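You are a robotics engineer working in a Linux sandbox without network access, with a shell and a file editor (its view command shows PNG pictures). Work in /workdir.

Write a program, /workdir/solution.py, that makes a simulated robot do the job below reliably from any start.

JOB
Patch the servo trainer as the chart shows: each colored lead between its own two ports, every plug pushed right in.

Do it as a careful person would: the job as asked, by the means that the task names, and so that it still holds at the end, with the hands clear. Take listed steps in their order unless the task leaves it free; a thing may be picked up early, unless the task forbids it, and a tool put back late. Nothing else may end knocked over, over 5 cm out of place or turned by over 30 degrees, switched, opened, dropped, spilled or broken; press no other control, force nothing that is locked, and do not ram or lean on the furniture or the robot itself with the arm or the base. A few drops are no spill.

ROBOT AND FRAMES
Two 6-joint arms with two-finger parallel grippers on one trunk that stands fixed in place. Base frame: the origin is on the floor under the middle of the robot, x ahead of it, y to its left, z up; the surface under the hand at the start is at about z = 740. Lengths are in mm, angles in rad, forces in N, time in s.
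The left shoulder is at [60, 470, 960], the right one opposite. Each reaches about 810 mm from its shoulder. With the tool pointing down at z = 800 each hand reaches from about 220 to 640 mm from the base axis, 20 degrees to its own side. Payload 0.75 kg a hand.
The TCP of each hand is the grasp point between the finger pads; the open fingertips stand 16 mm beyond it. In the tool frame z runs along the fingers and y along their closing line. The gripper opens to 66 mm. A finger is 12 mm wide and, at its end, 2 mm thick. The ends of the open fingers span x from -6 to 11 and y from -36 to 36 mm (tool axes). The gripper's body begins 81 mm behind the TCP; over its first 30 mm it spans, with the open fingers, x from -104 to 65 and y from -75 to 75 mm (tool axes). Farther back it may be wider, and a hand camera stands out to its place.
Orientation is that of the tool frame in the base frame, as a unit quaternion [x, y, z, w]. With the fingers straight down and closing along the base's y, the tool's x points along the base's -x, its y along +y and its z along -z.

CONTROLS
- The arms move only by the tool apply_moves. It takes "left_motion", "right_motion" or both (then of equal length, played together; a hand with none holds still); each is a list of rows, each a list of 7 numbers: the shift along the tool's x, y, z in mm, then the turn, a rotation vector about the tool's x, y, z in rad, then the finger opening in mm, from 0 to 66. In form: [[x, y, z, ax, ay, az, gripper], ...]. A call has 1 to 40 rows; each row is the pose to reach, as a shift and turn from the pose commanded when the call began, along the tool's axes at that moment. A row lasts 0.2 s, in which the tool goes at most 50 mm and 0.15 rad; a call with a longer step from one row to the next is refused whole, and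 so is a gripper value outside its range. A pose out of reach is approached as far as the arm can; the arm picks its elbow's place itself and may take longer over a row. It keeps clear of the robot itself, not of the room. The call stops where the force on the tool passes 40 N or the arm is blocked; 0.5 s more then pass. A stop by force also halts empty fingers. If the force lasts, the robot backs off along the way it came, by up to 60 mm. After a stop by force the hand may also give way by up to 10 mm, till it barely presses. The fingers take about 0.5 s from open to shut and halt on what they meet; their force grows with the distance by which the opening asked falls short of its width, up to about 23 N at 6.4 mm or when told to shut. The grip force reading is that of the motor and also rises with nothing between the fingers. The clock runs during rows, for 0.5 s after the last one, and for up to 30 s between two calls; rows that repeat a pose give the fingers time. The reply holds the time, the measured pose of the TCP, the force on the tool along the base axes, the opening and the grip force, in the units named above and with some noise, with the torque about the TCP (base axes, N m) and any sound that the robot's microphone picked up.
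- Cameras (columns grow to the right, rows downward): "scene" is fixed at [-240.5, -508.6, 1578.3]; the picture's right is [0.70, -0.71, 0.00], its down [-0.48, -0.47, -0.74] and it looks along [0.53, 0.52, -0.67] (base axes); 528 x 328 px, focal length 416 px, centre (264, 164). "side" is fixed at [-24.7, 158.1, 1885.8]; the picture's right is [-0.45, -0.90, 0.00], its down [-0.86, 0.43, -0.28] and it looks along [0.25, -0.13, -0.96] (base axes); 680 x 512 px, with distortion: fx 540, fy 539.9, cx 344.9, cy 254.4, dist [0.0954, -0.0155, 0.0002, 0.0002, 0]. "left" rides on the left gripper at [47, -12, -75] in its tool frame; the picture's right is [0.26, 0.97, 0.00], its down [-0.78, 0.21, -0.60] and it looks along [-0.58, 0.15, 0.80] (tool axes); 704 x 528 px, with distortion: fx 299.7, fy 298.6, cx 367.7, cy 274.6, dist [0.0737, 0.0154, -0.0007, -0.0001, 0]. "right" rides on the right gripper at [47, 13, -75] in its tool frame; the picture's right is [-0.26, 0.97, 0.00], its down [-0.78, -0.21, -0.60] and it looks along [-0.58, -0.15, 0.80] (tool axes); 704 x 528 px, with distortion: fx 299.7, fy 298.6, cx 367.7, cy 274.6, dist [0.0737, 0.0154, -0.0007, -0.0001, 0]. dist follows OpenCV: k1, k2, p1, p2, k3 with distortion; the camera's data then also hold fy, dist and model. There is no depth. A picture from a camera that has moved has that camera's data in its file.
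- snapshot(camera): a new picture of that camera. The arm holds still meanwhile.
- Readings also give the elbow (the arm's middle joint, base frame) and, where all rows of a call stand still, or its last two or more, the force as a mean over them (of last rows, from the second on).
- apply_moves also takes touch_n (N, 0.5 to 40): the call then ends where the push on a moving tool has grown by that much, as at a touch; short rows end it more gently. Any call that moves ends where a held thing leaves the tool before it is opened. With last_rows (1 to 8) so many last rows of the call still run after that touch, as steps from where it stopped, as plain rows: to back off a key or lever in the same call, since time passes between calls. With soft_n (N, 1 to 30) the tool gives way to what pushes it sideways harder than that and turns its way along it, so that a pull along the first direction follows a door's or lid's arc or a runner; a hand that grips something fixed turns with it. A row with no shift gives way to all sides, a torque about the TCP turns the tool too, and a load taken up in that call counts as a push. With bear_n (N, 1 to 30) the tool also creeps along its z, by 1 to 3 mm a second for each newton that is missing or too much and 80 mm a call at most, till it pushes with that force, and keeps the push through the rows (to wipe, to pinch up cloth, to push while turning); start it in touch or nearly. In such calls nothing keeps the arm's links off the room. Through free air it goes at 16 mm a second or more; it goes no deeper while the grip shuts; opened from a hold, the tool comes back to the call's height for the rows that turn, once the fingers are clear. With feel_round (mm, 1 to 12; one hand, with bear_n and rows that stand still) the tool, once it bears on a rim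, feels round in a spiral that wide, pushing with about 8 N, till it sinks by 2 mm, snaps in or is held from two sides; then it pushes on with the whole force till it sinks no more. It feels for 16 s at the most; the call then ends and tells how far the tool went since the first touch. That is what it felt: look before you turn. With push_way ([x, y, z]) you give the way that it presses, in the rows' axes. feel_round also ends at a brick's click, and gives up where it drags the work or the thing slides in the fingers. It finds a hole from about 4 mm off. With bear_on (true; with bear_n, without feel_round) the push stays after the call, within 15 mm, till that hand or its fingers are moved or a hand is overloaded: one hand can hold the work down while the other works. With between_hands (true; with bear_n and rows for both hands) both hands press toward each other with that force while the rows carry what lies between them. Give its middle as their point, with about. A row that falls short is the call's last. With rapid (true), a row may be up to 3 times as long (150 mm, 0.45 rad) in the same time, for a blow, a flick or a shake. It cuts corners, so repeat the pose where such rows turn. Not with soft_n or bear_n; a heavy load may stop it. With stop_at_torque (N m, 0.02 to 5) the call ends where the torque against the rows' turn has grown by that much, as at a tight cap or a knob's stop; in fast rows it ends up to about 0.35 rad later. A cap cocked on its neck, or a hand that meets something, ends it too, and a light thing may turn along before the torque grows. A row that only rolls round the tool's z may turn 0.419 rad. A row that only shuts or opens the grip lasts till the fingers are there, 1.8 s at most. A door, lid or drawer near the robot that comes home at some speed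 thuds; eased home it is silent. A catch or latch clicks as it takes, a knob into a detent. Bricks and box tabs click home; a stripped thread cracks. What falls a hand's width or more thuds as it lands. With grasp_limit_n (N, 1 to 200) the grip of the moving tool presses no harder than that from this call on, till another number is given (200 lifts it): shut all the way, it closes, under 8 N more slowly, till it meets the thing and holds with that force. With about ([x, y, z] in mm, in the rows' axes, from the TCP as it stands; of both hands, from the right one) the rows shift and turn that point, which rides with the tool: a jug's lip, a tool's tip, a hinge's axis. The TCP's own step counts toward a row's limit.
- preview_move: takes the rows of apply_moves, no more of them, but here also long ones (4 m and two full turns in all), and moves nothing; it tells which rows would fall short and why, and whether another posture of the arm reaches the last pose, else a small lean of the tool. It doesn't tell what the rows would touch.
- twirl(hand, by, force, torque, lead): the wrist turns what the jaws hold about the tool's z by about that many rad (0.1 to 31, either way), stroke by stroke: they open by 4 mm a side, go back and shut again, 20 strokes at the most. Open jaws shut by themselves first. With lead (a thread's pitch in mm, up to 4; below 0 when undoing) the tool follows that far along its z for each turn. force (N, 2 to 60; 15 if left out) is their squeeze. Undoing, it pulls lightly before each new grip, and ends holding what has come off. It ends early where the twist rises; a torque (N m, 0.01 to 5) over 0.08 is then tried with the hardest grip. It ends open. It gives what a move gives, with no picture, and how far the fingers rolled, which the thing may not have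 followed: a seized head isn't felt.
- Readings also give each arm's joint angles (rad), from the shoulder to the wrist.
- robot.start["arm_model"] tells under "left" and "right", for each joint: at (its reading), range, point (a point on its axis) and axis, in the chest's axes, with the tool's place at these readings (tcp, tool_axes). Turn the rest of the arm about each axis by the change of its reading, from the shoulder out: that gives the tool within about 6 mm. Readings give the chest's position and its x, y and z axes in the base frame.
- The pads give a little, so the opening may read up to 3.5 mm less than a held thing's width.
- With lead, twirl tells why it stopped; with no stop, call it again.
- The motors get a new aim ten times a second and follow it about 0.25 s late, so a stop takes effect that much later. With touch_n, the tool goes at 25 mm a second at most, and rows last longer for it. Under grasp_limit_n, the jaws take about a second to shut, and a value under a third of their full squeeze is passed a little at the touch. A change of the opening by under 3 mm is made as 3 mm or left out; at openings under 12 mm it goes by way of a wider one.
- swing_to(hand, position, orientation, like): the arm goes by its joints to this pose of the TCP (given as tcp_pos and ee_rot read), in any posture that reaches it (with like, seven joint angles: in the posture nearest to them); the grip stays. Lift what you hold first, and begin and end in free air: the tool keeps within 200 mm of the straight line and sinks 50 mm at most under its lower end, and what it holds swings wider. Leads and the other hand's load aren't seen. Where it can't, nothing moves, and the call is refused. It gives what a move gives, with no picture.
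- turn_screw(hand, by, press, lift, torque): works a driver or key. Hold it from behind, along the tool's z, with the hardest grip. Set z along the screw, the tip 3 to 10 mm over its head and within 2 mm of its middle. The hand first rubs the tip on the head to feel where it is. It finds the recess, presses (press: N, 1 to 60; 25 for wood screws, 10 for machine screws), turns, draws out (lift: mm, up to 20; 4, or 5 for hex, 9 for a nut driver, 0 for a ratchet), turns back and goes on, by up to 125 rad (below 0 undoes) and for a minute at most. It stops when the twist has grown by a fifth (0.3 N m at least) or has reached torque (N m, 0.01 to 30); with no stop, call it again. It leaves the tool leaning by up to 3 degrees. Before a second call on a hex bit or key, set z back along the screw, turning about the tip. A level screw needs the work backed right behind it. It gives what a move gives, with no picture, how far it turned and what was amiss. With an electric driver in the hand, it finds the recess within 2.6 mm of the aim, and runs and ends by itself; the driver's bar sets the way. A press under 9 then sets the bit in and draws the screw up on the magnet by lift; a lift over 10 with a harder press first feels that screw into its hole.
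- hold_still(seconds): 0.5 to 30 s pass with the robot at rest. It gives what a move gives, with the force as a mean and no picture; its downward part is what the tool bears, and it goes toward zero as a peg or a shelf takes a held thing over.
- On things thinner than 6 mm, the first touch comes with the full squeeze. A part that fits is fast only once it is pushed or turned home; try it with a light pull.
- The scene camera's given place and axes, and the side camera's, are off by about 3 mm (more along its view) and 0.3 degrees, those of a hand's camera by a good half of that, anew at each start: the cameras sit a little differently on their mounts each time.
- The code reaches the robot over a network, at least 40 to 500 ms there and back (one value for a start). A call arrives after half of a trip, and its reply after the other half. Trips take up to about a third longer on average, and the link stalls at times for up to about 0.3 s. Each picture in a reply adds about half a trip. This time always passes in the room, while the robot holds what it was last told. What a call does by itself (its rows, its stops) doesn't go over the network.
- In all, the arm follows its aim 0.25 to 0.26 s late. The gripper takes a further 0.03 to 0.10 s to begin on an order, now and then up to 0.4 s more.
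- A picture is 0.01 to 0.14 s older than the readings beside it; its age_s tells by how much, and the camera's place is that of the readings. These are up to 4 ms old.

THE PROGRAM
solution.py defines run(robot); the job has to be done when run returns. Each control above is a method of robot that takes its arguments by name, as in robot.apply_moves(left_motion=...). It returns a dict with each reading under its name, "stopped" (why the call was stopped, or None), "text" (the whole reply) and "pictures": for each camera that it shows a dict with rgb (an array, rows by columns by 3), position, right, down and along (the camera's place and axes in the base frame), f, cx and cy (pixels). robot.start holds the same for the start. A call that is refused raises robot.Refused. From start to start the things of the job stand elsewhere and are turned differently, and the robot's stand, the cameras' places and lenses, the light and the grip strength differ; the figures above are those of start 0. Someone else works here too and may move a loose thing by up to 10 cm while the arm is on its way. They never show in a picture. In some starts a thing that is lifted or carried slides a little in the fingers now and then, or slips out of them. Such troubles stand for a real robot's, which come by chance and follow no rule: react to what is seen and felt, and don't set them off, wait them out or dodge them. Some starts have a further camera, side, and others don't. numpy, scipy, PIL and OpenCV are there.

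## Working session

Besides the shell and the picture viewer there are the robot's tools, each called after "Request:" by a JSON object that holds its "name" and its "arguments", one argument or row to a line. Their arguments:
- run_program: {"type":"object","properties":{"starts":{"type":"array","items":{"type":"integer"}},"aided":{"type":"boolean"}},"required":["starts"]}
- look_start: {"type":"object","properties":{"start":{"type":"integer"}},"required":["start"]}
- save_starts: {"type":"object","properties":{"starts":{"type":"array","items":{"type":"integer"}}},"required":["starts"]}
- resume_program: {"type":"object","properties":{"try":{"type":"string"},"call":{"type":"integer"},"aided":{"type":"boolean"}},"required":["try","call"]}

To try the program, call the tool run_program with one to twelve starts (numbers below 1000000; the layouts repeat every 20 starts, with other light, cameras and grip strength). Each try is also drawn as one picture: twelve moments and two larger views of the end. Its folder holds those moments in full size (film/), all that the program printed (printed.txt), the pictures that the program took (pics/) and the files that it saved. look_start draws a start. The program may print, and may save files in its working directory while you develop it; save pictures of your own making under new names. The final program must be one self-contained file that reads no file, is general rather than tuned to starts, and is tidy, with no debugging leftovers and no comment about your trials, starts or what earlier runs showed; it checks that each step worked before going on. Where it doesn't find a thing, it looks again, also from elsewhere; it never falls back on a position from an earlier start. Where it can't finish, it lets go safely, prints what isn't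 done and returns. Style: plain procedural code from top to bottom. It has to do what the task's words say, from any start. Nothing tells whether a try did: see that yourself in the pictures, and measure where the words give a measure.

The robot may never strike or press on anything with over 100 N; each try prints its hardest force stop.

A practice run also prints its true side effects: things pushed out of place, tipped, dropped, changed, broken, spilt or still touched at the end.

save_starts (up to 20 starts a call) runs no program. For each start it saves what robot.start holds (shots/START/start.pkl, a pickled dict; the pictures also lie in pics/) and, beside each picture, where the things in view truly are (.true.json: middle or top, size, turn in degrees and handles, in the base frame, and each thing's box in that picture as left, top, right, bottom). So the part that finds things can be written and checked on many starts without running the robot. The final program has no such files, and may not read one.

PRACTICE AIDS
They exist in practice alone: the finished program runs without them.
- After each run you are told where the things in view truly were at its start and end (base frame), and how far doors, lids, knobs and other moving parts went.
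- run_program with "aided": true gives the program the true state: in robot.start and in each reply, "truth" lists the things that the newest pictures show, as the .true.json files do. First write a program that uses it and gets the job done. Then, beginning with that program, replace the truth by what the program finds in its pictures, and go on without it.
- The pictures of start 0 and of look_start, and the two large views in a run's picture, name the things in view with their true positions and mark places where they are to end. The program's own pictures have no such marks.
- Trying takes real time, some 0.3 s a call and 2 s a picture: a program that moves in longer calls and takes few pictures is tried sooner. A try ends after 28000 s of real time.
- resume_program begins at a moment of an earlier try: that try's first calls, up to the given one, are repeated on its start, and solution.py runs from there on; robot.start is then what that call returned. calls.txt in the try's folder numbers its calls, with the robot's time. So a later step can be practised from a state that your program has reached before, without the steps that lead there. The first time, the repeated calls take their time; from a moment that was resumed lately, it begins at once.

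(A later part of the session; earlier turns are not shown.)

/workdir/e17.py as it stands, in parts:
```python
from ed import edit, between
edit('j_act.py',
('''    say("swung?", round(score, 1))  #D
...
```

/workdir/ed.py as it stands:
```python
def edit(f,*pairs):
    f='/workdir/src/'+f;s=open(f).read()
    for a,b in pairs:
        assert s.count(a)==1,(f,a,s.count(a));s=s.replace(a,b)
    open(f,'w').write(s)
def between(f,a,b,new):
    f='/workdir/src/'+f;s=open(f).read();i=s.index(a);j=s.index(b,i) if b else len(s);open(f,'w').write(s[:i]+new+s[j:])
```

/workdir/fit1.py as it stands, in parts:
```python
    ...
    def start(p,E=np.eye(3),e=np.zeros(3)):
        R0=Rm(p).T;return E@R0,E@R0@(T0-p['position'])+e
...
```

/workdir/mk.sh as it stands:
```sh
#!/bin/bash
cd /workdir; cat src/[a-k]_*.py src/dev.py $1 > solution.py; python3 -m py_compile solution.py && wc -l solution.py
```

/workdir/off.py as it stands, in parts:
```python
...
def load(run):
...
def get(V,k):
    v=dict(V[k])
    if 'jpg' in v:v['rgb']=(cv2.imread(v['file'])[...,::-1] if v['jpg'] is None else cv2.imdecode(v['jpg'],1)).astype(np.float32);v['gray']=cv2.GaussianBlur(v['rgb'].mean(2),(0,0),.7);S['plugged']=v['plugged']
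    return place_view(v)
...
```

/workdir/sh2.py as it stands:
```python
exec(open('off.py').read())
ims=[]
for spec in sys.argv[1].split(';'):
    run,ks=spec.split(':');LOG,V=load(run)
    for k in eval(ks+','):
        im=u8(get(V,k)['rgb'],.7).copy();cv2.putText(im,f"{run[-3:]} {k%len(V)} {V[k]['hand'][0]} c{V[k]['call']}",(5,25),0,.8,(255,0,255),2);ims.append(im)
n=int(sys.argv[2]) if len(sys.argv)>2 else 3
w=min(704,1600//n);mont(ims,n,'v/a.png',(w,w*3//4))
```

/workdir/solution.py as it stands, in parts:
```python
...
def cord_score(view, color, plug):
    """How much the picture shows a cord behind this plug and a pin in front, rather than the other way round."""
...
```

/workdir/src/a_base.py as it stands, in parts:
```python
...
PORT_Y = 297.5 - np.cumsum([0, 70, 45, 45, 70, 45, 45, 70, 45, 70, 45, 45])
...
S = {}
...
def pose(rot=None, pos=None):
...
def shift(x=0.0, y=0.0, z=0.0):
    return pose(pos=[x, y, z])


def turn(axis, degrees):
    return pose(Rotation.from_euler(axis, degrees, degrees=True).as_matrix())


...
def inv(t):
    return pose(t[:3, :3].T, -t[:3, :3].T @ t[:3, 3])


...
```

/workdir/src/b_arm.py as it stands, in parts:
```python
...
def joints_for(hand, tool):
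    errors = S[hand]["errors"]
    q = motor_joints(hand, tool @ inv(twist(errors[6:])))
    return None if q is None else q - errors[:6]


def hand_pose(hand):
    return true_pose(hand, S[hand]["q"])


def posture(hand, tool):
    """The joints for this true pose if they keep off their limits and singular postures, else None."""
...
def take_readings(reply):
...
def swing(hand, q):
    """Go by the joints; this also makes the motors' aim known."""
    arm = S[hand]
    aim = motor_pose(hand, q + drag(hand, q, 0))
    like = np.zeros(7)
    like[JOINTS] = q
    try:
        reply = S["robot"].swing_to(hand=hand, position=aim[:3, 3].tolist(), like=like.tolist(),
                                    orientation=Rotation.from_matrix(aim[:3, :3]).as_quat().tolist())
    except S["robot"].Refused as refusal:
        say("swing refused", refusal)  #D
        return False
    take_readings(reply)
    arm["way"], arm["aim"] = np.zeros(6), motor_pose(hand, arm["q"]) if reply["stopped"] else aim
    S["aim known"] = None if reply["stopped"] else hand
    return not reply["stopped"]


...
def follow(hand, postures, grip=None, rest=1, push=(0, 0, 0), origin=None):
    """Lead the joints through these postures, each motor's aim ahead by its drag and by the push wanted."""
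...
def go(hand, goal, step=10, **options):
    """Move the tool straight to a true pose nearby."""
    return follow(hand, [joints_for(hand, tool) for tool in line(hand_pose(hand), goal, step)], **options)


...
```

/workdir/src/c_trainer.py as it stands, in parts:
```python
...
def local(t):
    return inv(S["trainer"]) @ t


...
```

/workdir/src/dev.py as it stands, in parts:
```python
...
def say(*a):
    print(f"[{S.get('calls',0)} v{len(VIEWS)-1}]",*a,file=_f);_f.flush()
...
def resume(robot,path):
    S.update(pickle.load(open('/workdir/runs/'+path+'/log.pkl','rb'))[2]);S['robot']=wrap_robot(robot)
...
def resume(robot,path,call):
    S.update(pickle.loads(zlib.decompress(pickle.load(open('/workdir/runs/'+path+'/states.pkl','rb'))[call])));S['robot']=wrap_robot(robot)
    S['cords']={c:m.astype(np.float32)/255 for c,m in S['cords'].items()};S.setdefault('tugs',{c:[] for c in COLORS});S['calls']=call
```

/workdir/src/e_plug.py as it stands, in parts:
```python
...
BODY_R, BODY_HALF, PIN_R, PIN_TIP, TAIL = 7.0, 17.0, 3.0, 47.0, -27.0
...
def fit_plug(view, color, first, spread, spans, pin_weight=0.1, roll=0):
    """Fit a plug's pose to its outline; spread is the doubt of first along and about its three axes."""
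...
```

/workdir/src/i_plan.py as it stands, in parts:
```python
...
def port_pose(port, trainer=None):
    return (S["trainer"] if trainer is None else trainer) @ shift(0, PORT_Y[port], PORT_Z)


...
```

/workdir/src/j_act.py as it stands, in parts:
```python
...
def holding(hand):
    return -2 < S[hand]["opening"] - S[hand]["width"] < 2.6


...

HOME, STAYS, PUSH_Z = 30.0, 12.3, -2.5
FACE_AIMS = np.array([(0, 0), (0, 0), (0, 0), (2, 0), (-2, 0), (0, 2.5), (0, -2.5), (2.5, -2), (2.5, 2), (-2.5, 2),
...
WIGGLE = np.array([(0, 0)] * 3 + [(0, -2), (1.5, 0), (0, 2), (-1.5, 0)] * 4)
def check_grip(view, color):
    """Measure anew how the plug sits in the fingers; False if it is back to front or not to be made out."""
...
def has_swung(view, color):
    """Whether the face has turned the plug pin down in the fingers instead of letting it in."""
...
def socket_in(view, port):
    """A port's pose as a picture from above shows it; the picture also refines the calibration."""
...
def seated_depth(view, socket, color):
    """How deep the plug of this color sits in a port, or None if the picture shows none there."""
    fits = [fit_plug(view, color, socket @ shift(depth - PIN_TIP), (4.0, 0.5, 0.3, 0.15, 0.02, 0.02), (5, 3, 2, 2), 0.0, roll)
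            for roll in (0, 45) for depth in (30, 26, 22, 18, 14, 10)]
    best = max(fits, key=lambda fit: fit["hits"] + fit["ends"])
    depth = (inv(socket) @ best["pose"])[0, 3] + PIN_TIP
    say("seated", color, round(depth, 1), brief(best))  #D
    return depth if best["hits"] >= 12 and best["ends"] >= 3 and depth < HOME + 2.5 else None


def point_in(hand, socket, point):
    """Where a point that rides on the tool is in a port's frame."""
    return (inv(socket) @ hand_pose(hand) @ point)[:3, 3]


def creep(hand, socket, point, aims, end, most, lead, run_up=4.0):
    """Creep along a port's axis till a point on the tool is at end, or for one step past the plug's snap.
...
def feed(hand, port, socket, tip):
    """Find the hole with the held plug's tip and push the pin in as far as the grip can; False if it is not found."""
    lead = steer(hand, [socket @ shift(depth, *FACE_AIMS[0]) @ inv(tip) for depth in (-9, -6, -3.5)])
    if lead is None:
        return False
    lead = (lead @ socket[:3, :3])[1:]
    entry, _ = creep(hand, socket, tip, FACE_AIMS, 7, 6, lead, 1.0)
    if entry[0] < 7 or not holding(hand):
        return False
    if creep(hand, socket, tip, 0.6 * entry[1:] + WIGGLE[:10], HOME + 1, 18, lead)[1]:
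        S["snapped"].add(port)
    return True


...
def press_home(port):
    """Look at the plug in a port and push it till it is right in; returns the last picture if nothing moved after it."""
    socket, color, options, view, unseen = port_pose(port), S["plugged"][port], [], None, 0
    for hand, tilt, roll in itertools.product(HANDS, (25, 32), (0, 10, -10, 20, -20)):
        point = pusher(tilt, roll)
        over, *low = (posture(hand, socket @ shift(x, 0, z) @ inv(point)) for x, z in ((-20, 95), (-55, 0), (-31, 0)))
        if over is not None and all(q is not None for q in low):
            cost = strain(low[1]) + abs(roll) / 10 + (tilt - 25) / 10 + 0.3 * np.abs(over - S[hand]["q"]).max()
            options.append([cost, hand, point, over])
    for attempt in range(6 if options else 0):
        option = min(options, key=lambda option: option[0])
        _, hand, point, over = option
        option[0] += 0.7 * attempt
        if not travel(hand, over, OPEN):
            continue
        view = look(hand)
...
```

```bash
cd /workdir && grep -B3 "swung" runs/023_start{119,111,104,116,110}/log.txt | grep -E "v(30|31|34|35|36|37|38)\]" | grep -E "ring|swung" | cut -c1-120
cat > x.py <<'E'
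CASES={'023_start119':(31,7),'023_start111':(35,10),'023_start104':(35,5),'023_start116':(38,2),'023_start110':(37,2),'023_start118':(51,0),'023_start108':(53,1)}
def setup(robot):
    for name,(k,port) in CASES.items():
        lg,V,_=pickle.load(open(f'/workdir/runs/{name}/log.pkl','rb'));c=V[k]['call'];r=lg[c-2][2];h=V[k]['hand']
        if abs(r['time']-robot.start['time'])<0.01 and np.allclose(r[h+'_tcp_pos'],robot.start[h+'_tcp_pos'],atol=1):
            keys=[x for x in pickle.load(open(f'/workdir/runs/{name}/states.pkl','rb')) if x<c]
            resume(robot,name,max(keys));S['calls']=c;take_readings(robot.start);S['aim known']=None;S[h]['held']=V[k]['held'];S[h]['grip']=0;S[h]['width']=13
            roll=np.degrees(np.arctan2(*(inv(port_pose(port))@hand_pose(h)@S[h]['held'])[[2,1],1]))
            say(name,h,port,'roll',roll)
            return h,port,S[h]['held']@shift(PIN_TIP)@turn('x',-roll)
def run(robot):
    try:
        hand,port,tip=setup(robot);socket=port_pose(port)
        def p(t): say(t,point_in(hand,socket,tip),S[hand]['force']@socket[:3,:3],S['heard'])
        p('start');lead=np.zeros(2)
        for aim in np.array([(0,0),(0,-1.5),(0,1.5),(1.5,0),(-1.5,0),(0,0),(0,-3),(0,3)]):
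            x=point_in(hand,socket,tip)[0]
            if x>19:break
            go(hand,socket@shift(x-3,*aim)@inv(tip));p(f'back {aim}')
            for f in (6,12,18):
                x=point_in(hand,socket,tip)[0]
                goal=socket@shift(x+2.5,*aim)@inv(tip);behind=joints_for(hand,pose(pos=socket[:3,0]*-4)@hand_pose(hand))
                follow(hand,[joints_for(hand,goal)],push=socket[:3,0]*f,origin=behind);p(f'  f{f}')
                if point_in(hand,socket,tip)[0]>19:break
    finally: print(open('log.txt').read())
E
./mk.sh x.py; python3 - <<'E'
import pickle
for n,k in {'023_start119':31,'023_start111':35,'023_start104':35,'023_start116':38,'023_start110':37,'023_start118':51,'023_start108':53}.items():
    lg,V,_=pickle.load(open(f'/workdir/runs/{n}/log.pkl','rb'));c=V[k]['call'];print(n,c-1,lg[c-2][0],lg[c-2][2]['time'],lg[c-1][0])
E
sed -n '105,108p' runs/023_start119/calls.txt
```

```text
runs/023_start119/log.txt-[81 v30] ring 19 [0.  0.8 0.1] 0.0
runs/023_start119/log.txt:[104 v31] swung? -3.6
runs/023_start111/log.txt-[133 v34] ring 35 [0.  0.2 0.3] -0.1
runs/023_start111/log.txt:[160 v35] swung? -0.7
runs/023_start104/log.txt-[133 v34] ring 32 [ 0.   0.2 -0.1] 0.1
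runs/023_start104/log.txt:[160 v35] swung? -1.3
runs/023_start116/log.txt-[114 v37] ring 21 [ 0.  -0.1 -0.1] -0.1
runs/023_start116/log.txt:[139 v38] swung? -1.3
runs/023_start110/log.txt-[83 v30] ring 29 [ 0.   0.3 -0.4] -0.0
runs/023_start110/log.txt:[114 v31] swung? 0.8
runs/023_start110/log.txt-[166 v36] ring 29 [ 0.  -0.2  0. ] 0.1
runs/023_start110/log.txt:[191 v37] swung? 6.2
2012 solution.py
023_start119 103 apply_moves 192.2 snapshot
023_start111 159 apply_moves 257.7 snapshot
023_start104 159 apply_moves 269.4 snapshot
023_start116 138 apply_moves 251.9 snapshot
023_start110 190 apply_moves 309.8 snapshot
023_start118 359 apply_moves 565.3 snapshot
023_start108 391 apply_moves 594.2 snapshot
105 193.6 s apply_moves
106 196.0 s apply_moves
107 197.3 s apply_moves
108 198.3 s apply_moves
```

Request:
{"name": "resume_program", "arguments": {
  "try": "023_start119",
  "call": 103
}}

```text
start 119: the program ran to its end; ended at 197 s after 5 calls; force stops 0; side effects: patch blue b is still touched; picture: runs/024_start119/film.png
truly, at the start (base frame, mm): red lead middle [258.0, 214.0, 743.0]; red plug middle [251.0, 367.0, 747.0], turned 173.0 degrees; red plug middle [263.0, 62.0, 747.0], turned 12.0 degrees; yellow lead middle [401.0, -289.0, 743.0]; yellow plug middle [443.0, -142.0, 747.0], turned 155.0 degrees; yellow plug middle [360.0, -437.0, 747.0], turned 154.0 degrees; blue lead middle [307.0, -201.0, 743.0]; blue plug middle [336.0, -51.0, 747.0], turned 162.0 degrees; blue plug middle [287.0, -353.0, 747.0], turned -1.0 degrees; black lead middle [308.0, 292.0, 743.0]; black plug middle [300.0, 444.0, 747.0], turned 10.0 degrees; black plug middle [307.0, 139.0, 747.0], turned 173.0 degrees; green lead middle [415.0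, 51.0, 744.0]; green plug middle [489.0, 303.0, 747.0], turned 155.0 degrees; green plug middle [365.0, -206.0, 747.0], turned 158.0 degrees; orange lead middle [440.0, 125.0, 743.0]
truly, at the end (base frame, mm): red lead middle [258.0, 214.0, 743.0]; red plug middle [251.0, 367.0, 747.0], turned 173.0 degrees; red plug middle [263.0, 62.0, 747.0], turned 12.0 degrees; yellow lead middle [401.0, -289.0, 743.0]; yellow plug middle [443.0, -142.0, 747.0], turned 155.0 degrees; yellow plug middle [360.0, -437.0, 747.0], turned 154.0 degrees; blue lead middle [370.0, -41.0, 763.0]; blue plug middle [314.0, 84.0, 747.0], turned 2.0 degrees; blue plug middle [501.0, -82.0, 788.0], turned 17.0 degrees; black lead middle [308.0, 292.0, 743.0]; black plug middle [300.0, 444.0, 747.0], turned 10.0 degrees; black plug middle [307.0, 138.0, 747.0], turned 172.0 degrees; green lead middle [415.0, 51.0, 744.0]; green plug middle [489.0, 303.0, 747.0], turned 155.0 degrees; green plug middle [365.0, -206.0, 747.0], turned 158.0 degrees; orange lead middle [440.0, 125.0, 743.0]
[104 v-1] 023_start119 right 7 roll -0.0776067148214979
[104 v-1] start [13.9  0.8  0.8] [-5.6 -7.7 -3.6] 
[106 v-1] back [0. 0.] [11.5  0.5 -0.1] [12.2 13.4 -3.2] 
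[107 v-1]   f6 [13.5  0.6 -0.1] [-17.2 -12.3   4. ] 
[108 v-1]   f12 [18.1  0.2 -0.5] [-16.9  -6.3  -0.4] 
[109 v-1]   f18 [20.9  0.6 -0.8] [-29.9 -12.2   2.2]
```

Request:
{"name": "resume_program", "arguments": {
  "try": "023_start111",
  "call": 159
}}

```text
start 111: the program ran to its end; ended at 265 s after 8 calls; force stops 0; side effects: patch green b is still touched; picture: runs/025_start111/film.png
truly, at the start (base frame, mm): red lead middle [247.0, 196.0, 743.0]; red plug middle [247.0, 349.0, 747.0], turned 171.0 degrees; red plug middle [246.0, 43.0, 747.0], turned 9.0 degrees; yellow lead middle [343.0, -201.0, 743.0]; yellow plug middle [322.0, -49.0, 747.0], turned 179.0 degrees; yellow plug middle [366.0, -352.0, 747.0], turned 178.0 degrees; blue lead middle [276.0, -110.0, 743.0]; blue plug middle [291.0, 42.0, 747.0], turned 167.0 degrees; blue plug middle [269.0, -263.0, 747.0], turned 4.0 degrees; black lead middle [318.0, 327.0, 743.0]; black plug middle [297.0, 479.0, 747.0], turned 15.0 degrees; black plug middle [331.0, 175.0, 747.0], turned 178.0 degrees; green lead middle [459.0, 1.0, 743.0]; green plug middle [435.0, 263.0, 747.0], turned 176.0 degrees; green plug middle [484.0, -261.0, 747.0], turned 176.0 degrees; orange lead middle [401.0, -5.0, 743.0]
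truly, at the end (base frame, mm): red lead middle [247.0, 196.0, 743.0]; red plug middle [247.0, 349.0, 747.0], turned 171.0 degrees; red plug middle [246.0, 43.0, 747.0], turned 9.0 degrees; yellow lead middle [342.0, -201.0, 743.0]; yellow plug middle [320.0, -49.0, 747.0], turned 13.0 degrees; yellow plug middle [366.0, -352.0, 747.0], turned 179.0 degrees; blue lead middle [276.0, -110.0, 743.0]; blue plug middle [291.0, 42.0, 747.0], turned 167.0 degrees; blue plug middle [269.0, -263.0, 747.0], turned 4.0 degrees; black lead middle [318.0, 327.0, 743.0]; black plug middle [297.0, 479.0, 747.0], turned 15.0 degrees; black plug middle [331.0, 175.0, 747.0], turned 178.0 degrees; green lead middle [383.0, -46.0, 761.0]; green plug middle [513.0, 82.0, 787.0], turned 10.0 degrees; green plug middle [501.0, -192.0, 788.0], turned 30.0 degrees; orange lead middle [401.0, -5.0, 743.0]
[160 v-1] 023_start111 right 10 roll -0.4933171443413712
[160 v-1] start [13.1  0.3 -0.4] [6.2 4.3 0.3] 
[162 v-1] back [0. 0.] [ 9.8  0.1 -0.8] [11.   8.9 -5.1] 
[163 v-1]   f6 [11.8  0.2 -0.2] [-16.1  -7.8   1. ] 
[164 v-1]   f12 [14.7 -0.  -0.5] [-18.2  -4.9  -0.8] 
[165 v-1]   f18 [17.  -0.1 -0.3] [-27.9  -7.1   0.1] 
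[166 v-1] back [ 0.  -1.5] [17.2 -0.1 -0.1] [16.3 10.5 -5.5] 
[167 v-1]   f6 [18.5  0.  -0.8] [-17.7  -8.    4.3] 
[168 v-1]   f12 [19.7  0.  -1.1] [-22.6  -7.3   3.1]
```

```bash
cd /workdir && cat > e18.py <<'E'
from ed import edit, between
edit('j_act.py',
('''    if creep(hand, socket, tip, 0.6 * entry[1:] + WIGGLE[:10], HOME + 1, 18, lead)[1]:
        S["snapped"].add(port)
    return True
''','''    for attempt, aim in enumerate((0.6 * entry[1:], (0, 0), (0, -1), (0, 1.5))):
        if attempt:
            say("BACK OFF", entry)  #D
            go(hand, socket @ shift(entry[0] - 3, *aim) @ inv(tip))
        entry, snapped = creep(hand, socket, tip, aim + WIGGLE[:10], HOME + 1, 18, lead)
        if snapped:
            S["snapped"].add(port)
        if snapped or entry[0] > STAYS + 3 or not holding(hand):
            break
    return True
'''),
('HOME, STAYS, PUSH_Z = 30.0, 12.3, -2.5','HOME, STAYS, PUSH_Z = 30.0, 14.5, -2.5'),
('''    """How deep the plug of this color sits in a port, or None if the picture shows none there."""
    fits = [fit_plug(view, color, socket @ shift(depth - PIN_TIP), (4.0, 0.5, 0.3, 0.15, 0.02, 0.02), (5, 3, 2, 2), 0.0, roll)
            for roll in (0, 45) for depth in (30, 26, 22, 18, 14, 10)]
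    best = max(fits, key=lambda fit: fit["hits"] + fit["ends"])
''','''    """How deep the plug of this color sits in a port, or None if the picture shows none there; a shallow one may sag."""
    def best_fit(starts, spread):
        return max((fit_plug(view, color, socket @ start, spread, (5, 3, 2, 2), 0.0, roll) for roll in (0, 45) for start in starts),
                   key=lambda fit: fit["hits"] + fit["ends"])

    best = best_fit([shift(depth - PIN_TIP) for depth in (30, 26, 22, 18, 14, 10)], (4.0, 0.5, 0.3, 0.15, 0.02, 0.02))
    if best["share"] < 0.6:
        sagging = best_fit([turn("z", yaw) @ turn("y", -sag) @ shift(depth - PIN_TIP) for yaw in (-5, 0, 5)
                            for sag in (3, 9) for depth in (11, 6)], (3.0, 1.5, 1.0, 0.15, 0.04, 0.04))
        best = sagging if sagging["share"] > 0.65 and sagging["hits"] > max(best["hits"], 18) else best
'''),
('''        over, *low = (posture(hand, socket @ shift(x, 0, z) @ inv(point)) for x, z in ((-20, 95), (-55, 0), (-31, 0)))
''','''        over, *low = (posture(hand, socket @ shift(x, 0, z) @ inv(point))
                      for x, z in ((-20 if port in S["snapped"] else -32, 95), (-55, 0), (-31, 0)))
'''))
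E
python3 e18.py; cat > t86.py <<'E'
exec(open('off.py').read())
import re
out=[]
say=lambda *a:out.append(a)
for d in sorted(glob.glob('runs/02[03]_*')):
    if not d.endswith(tuple(sys.argv[1].split(','))): continue
    LOG,V=load(d[5:]);L=open(d+'/log.txt').read().split('\n');n=0
    for i,l in enumerate(L):
        m=re.match(r'\[\d+ v(\d+)\] seated (\w+) (\S+) h(\d+) s(\S+)',l)
        if m and float(m[5])<0.62:
            v=get(V,int(m[1]));color=m[2];inhand='socket' not in L[i-1]
            cam=local(v['pose'])[1,3];port=min(S['wiring'][color],key=lambda p:abs(PORT_Y[p]-cam))
            if abs(PORT_Y[port]-cam)>60: continue
            r=seated_depth(v,socket_in(v,port),color);n+=1
            if abs(out[-1][2]-float(m[3]))>1 and r is not None: print(d[-3:],m[1],'inhand' if inhand else '',color,port,'old',m[3],m[4],m[5],'new',r and round(r,1),out[-1][3])
    print(d,n)
E
(python3 t86.py 60,61,62,65,66,67,69,72,74,75,76 > o1.txt &  python3 t86.py 101,103,104,108,110,111,113,114,116,117,118,119 > o2.txt; wait); cat o1.txt o2.txt
```

```text
runs/020_start60 4
t61 106 inhand yellow 4 old 14.3 14 0.48 new 13.2 h21 s0.78 e16 r6 p5 t1
t61 107  yellow 4 old 14.3 22 0.49 new 5.8 h31 s0.94 e13 r0 p12 t5
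runs/020_start61 34
runs/020_start62 1
runs/020_start65 0
runs/020_start66 0
runs/020_start67 4
runs/020_start69 12
runs/020_start72 6
runs/020_start74 10
t75 83  black 9 old 27.2 18 0.38 new 5.0 h21 s0.75 e8 r0 p6 t4
runs/020_start75 9
runs/020_start76 15
runs/023_start101 0
runs/023_start103 0
104 36  green 5 old 8.4 3 0.08 new 9.7 h31 s0.84 e14 r0 p4 t0
104 38  green 5 old 8.9 4 0.09 new 7.5 h41 s0.85 e23 r8 p4 t0
104 68  green 5 old 7.8 9 0.23 new 9.2 h36 s0.86 e17 r3 p4 t0
104 69  green 5 old 18.0 8 0.22 new 6.8 h26 s0.93 e14 r0 p7 t3
104 98  green 5 old 7.8 13 0.29 new 9.3 h38 s0.84 e18 r3 p5 t0
runs/023_start104 11
runs/023_start108 4
runs/023_start110 0
runs/023_start111 6
runs/023_start113 0
runs/023_start114 9
116 60 inhand red 1 old 13.1 11 0.44 new 11.6 h13 s0.52 e10 r6 p11 t5
116 61  red 1 old 26.0 1 0.02 new 4.7 h30 s1.00 e15 r0 p8 t0
116 62  red 1 old 30.0 1 0.02 new 6.6 h27 s0.96 e15 r0 p10 t2
116 63  red 1 old 10.0 1 0.03 new 4.6 h24 s1.00 e15 r0 p6 t0
116 109  red 1 old 14.0 1 0.03 new 6.3 h30 s1.00 e15 r0 p8 t4
116 110  red 1 old 14.0 1 0.03 new 6.3 h24 s0.86 e15 r0 p6 t3
116 111  red 1 old 30.0 0 0.00 new 6.4 h23 s0.96 e14 r0 p8 t4
runs/023_start116 8
runs/023_start117 0
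118 52  red 0 old 24.1 17 0.36 new 9.9 h28 s0.93 e14 r0 p9 t0
runs/023_start118 3
119 32  blue 7 old 7.7 10 0.29 new 10.2 h32 s0.94 e15 r0 p4 t0
119 33  blue 7 old 28.6 11 0.25 new 10.0 h21 s0.81 e15 r0 p3 t0
119 34  blue 7 old 19.0 17 0.36 new 10.2 h34 s0.92 e15 r0 p5 t0
runs/023_start119 3
```

```bash
cd /workdir && grep -E "v(82|83|84|85)\] (seated|JOB|creep)" runs/020_start75/log.txt | cut -c1-200; grep -E "v(8[2-9]|9[0-9])\] (seated|JOB|TUG|search)" runs/020_start72/log.txt | cut -c1-200; python3 sh2.py '020_start75:83,84;020_start72:83,84,85,86' 3
```

```text
[651 v82] seated black 19.5 h13 s0.54 e13 r5 p0 t0
[657 v83] seated black 27.2 h18 s0.38 e8 r5 p6 t1
[677 v83] creep  0:-42.2,1.2,-1.2/11 3:-42.2,1.1,-1.1/13 6:-42.0,1.1,-1.1/15 9:-41.4,1.0,-0.7/20 12:-40.3,0.9,-0.4/20 12:-39.8,0.9,-0.1/20 15:-38.8,0.5,0.4/21 15:-38.1,0.9,0.3/21 15:-37.4,0.9,0.5/20 1
[682 v84] seated black 22.9 h30 s0.62 e18 r7 p4 t0
[696 v84] creep snap 0:-44.8,0.7,-1.2/8 3:-43.0,0.9,-0.9/9 3:-42.9,1.0,-0.9/9 6:-42.7,0.6,-1.0/15 9:-40.7,0.4,-0.2/17 9:-40.2,0.4,-0.2/19 12:-39.2,0.4,-0.2/20 12:-37.2,0.8,-0.0/20 12:-35.7,0.8,0.3/20
[701 v85] JOB black (-169,3,7.0,91) -> 8 right (-3, 25, 0, 0) 1.4 True False -107.0
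[692 v82] seated black 12.8 h18 s0.64 e12 r1 p5 t0
[698 v83] seated black 20.4 h11 s0.23 e7 r0 p8 t4
[700 v84] seated black 26.8 h11 s0.24 e5 r0 p2 t0
[702 v85] seated black 26.7 h10 s0.22 e8 r0 p5 t0
[704 v86] search done; missing set()
[704 v86] JOB black (-45,-120,7.0,-11) -> 8 right (-9, 35, 0, 0) 6.8 True False -107.0
[748 v90] seated black 22.2 h11 s0.55 e9 r2 p0 t0
[754 v91] seated black 18.6 h32 s0.67 e13 r9 p4 t1
[776 v92] search done; missing set()
[776 v92] JOB yellow (-172,-301,7.0,-94) -> 3 right (-3, 25, 0, 0) 10.0 False False -107.0
[798 v95] search done; missing set()
[798 v95] JOB yellow (-185,113,7.0,71) -> 3 left (4, 25, 0, 0) 1.0 True False -107.0
[844 v99] seated yellow 28.3 h22 s0.85 e14 r6 p3 t2
```

View /workdir/v/a.png

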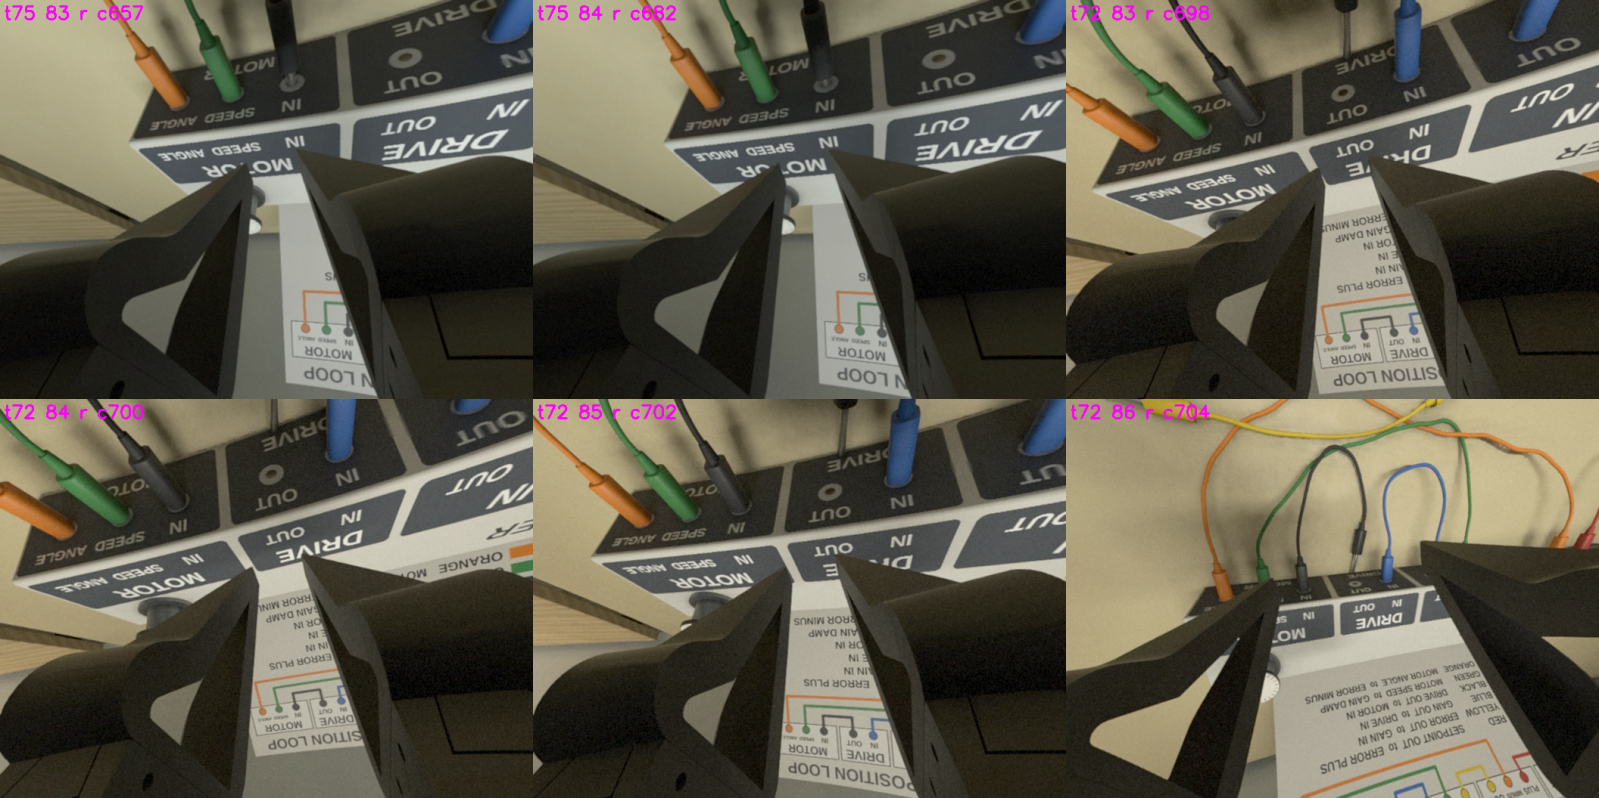

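```bash
cd /workdir && cat > t87.py <<'E'
import re,glob,numpy as np
R={}
for d in sorted(glob.glob('runs/02[03]_*')):
    L=open(d+'/log.txt').read().split('\n')
    for i,l in enumerate(L):
        m=re.match(r'\[\d+ v(\d+)\] seated (\w+) (\S+) h(\d+) s(\S+) e(\d+)',l)
        if m and 'socket' in L[i-1] and int(m[4])>=10 and float(m[5])<0.66: R.setdefault(m[2]=='black',[]).append((float(m[5]),int(m[4]),float(m[3]),d[-3:],int(m[1]),m[2]))
for k in R:
    print('black' if k else 'other');print('; '.join(' '.join(map(str,r[:5 if k else 6])) for r in sorted(R[k])))
E
python3 t87.py
```

```text
other
0.25 11 28.6 119 33 blue; 0.29 10 7.7 119 32 blue; 0.29 13 7.8 104 98 green; 0.36 17 19.0 119 34 blue; 0.36 17 24.1 118 52 red; 0.49 22 14.3 t61 107 yellow; 0.57 27 20.7 t75 102 yellow
black
0.22 10 26.7 t72 85; 0.23 10 20.2 t69 102; 0.23 11 20.4 t72 83; 0.24 11 26.8 t72 84; 0.26 12 26.8 t69 99; 0.26 12 26.8 t69 101; 0.26 12 27.0 t69 100; 0.38 18 27.2 t75 83; 0.62 30 22.9 t75 84; 0.63 31 21.4 t67 88
```

```bash
cd /workdir && python3 - <<'E'
from ed import edit
edit('j_act.py',('''best["hits"] >= 12 and best["ends"] >= 3 and depth''','''best["hits"] >= 12 and best["share"] > 0.33 and best["ends"] >= 3 and depth'''))
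E
cat > t88.py <<'E'
exec(open('off.py').read())
for d in sorted(glob.glob('runs/023_*')):
    LOG,V=load(d[5:]);v=get(V,-1);S[v['hand']]['held']=v['held'];S[v['hand']]['q']=v['q']
    print(d[-3:],check_grip(v,'black'),has_swung(v,'black'),round(cord_score(v,'black',hand_pose(v['hand'])@S[v['hand']]['held']),2))
E
python3 t88.py; ./mk.sh; python3 -m pyflakes solution.py 2>&1 | head; which pylint ruff flake8
```

```text
grip check 12.5 12.9 [-1.   0.2  0.6] 1 tip [-1.   0.2 -0.2]
swung? -2.2 14.7 
101 True False 0.68
grip check 16.7 14.2 [-1.7 -0.5  3.2] 7 tip [-2.1 -0.5 -2.9]
swung? -4.5 19.8 
103 True False 1.18
grip check 20.9 12.8 [2.7 0.  0.3] -7 tip [2.3 0.  6.4]
swung? -1.0 23.1 
104 True False 1.13
grip check 14.9 14.2 [ 1.9  0.  -1. ] 4 tip [ 1.8  0.  -4.2]
swung? -2.6 16.6 
108 True False 0.86
grip check 8.2 14.6 [1.3 0.  0.7] -2 tip [1.3 0.  2. ]
swung? -1.4 9.2 
110 True False 1.04
grip check 12.0 14.5 [0.3 0.  0.6] 6 tip [ 0.   0.  -4.3]
swung? -0.2 13.1 
111 True False 1.2
grip check 11.6 13.0 [ 0.7 -0.5  0.9] 1 tip [ 0.6 -0.5 -0.3]
swung? -0.4 14.1 
113 True False 1.11
grip check 22.0 12.7 [ 0.3 -0.5 -1. ] -1 tip [ 0.3 -0.5 -0.1]
swung? -0.8 24.2 
114 True False 1.16
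grip check 7.4 13.4 [ 0.1 -0.5  2.8] 7 tip [-0.2 -0.5 -2.9]
swung? 0.9 10.5 
116 True False 1.06
grip check 16.8 12.9 [ 1.7 -0.5 -1.4] -1 tip [ 1.7 -0.5 -0.2]
swung? 3.6 18.8 
117 True False 1.17
grip check 7.8 14.6 [ 2.  0. -1.] 0 tip [ 2.  0. -1.]
swung? 3.4 9.0 
118 True False 1.04
grip check 11.8 14.3 [-0.2 -0.5  2.8] 8 tip [-0.6 -0.5 -3.7]
swung? -2.3 15.2 
119 True False 1.23
2001 solution.py
python3.13: No module named pyflakeswhich: no pylint in (/usr/local/sbin:/usr/local/bin:/usr/sbin:/usr/bin:/sbin:/bin)
which: no ruff in (/usr/local/sbin:/usr/local/bin:/usr/sbin:/usr/bin:/sbin:/bin)
which: no flake8 in (/usr/local/sbin:/usr/local/bin:/usr/sbin:/usr/bin:/sbin:/bin)
```

```bash
cd /workdir && cat > lint.py <<'E'
import ast,sys,symtable,builtins
src=open(sys.argv[1]).read();tree=ast.parse(src);top=symtable.symtable(src,'s','exec')
G={s.get_name() for s in top.get_symbols() if s.is_assigned() or s.is_imported() or s.is_namespace()}
def walk(t):
    yield t
    for c in t.get_children(): yield from walk(c)
for t in walk(top):
    for s in t.get_symbols():
        if s.is_global() and s.is_referenced() and s.get_name() not in G and not hasattr(builtins,s.get_name()): print('undefined',s.get_name(),t.get_name())
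loads={n.id for n in ast.walk(tree) if isinstance(n,ast.Name) and isinstance(n.ctx,ast.Load)}
print('unused globals',sorted(G-loads-{'run'}))
for f in ast.walk(tree):
    if isinstance(f,ast.FunctionDef):
        st={n.id for n in ast.walk(f) if isinstance(n,ast.Name) and isinstance(n.ctx,ast.Store)}|{a.arg for a in f.args.args}|{h.name for h in ast.walk(f) if isinstance(h,ast.ExceptHandler) and h.name}
        ld={n.id for n in ast.walk(f) if isinstance(n,ast.Name) and isinstance(n.ctx,ast.Load)}
        if st-ld-{'_'}: print('unused in',f.name,st-ld-{'_'})
print('long lines',[(i+1,len(l)) for i,l in enumerate(src.split('\n')) if len(l)>132])
E
cat > final.sh <<'E'
#!/bin/bash
cd /workdir; cat src/[a-k]_*.py | grep -v '#D$' | sed 's/ as refusal:/:/' | cat -s > /dev/null
python3 - <<'P'
import glob,re
s=''.join(open(f).read() for f in sorted(glob.glob('/workdir/src/[a-k]_*.py')))
s='\n'.join(l for l in s.split('\n') if not l.rstrip().endswith('#D')).replace(' as refusal:',':')
s=re.sub(r'\n+(# -{20,} .*)\n+',r'\n\n\n\1\n\n',s)
s=re.sub(r'\n{4,}','\n\n\n',s).rstrip()+'\n'
open('/workdir/final.py','w').write(s)
P
python3 lint.py final.py; wc -l final.py
E
chmod +x final.sh; ./final.sh; ./mk.sh
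```

```text
unused globals ['cam_rays']
long lines [(1259, 133)]
1910 final.py
2001 solution.py
```

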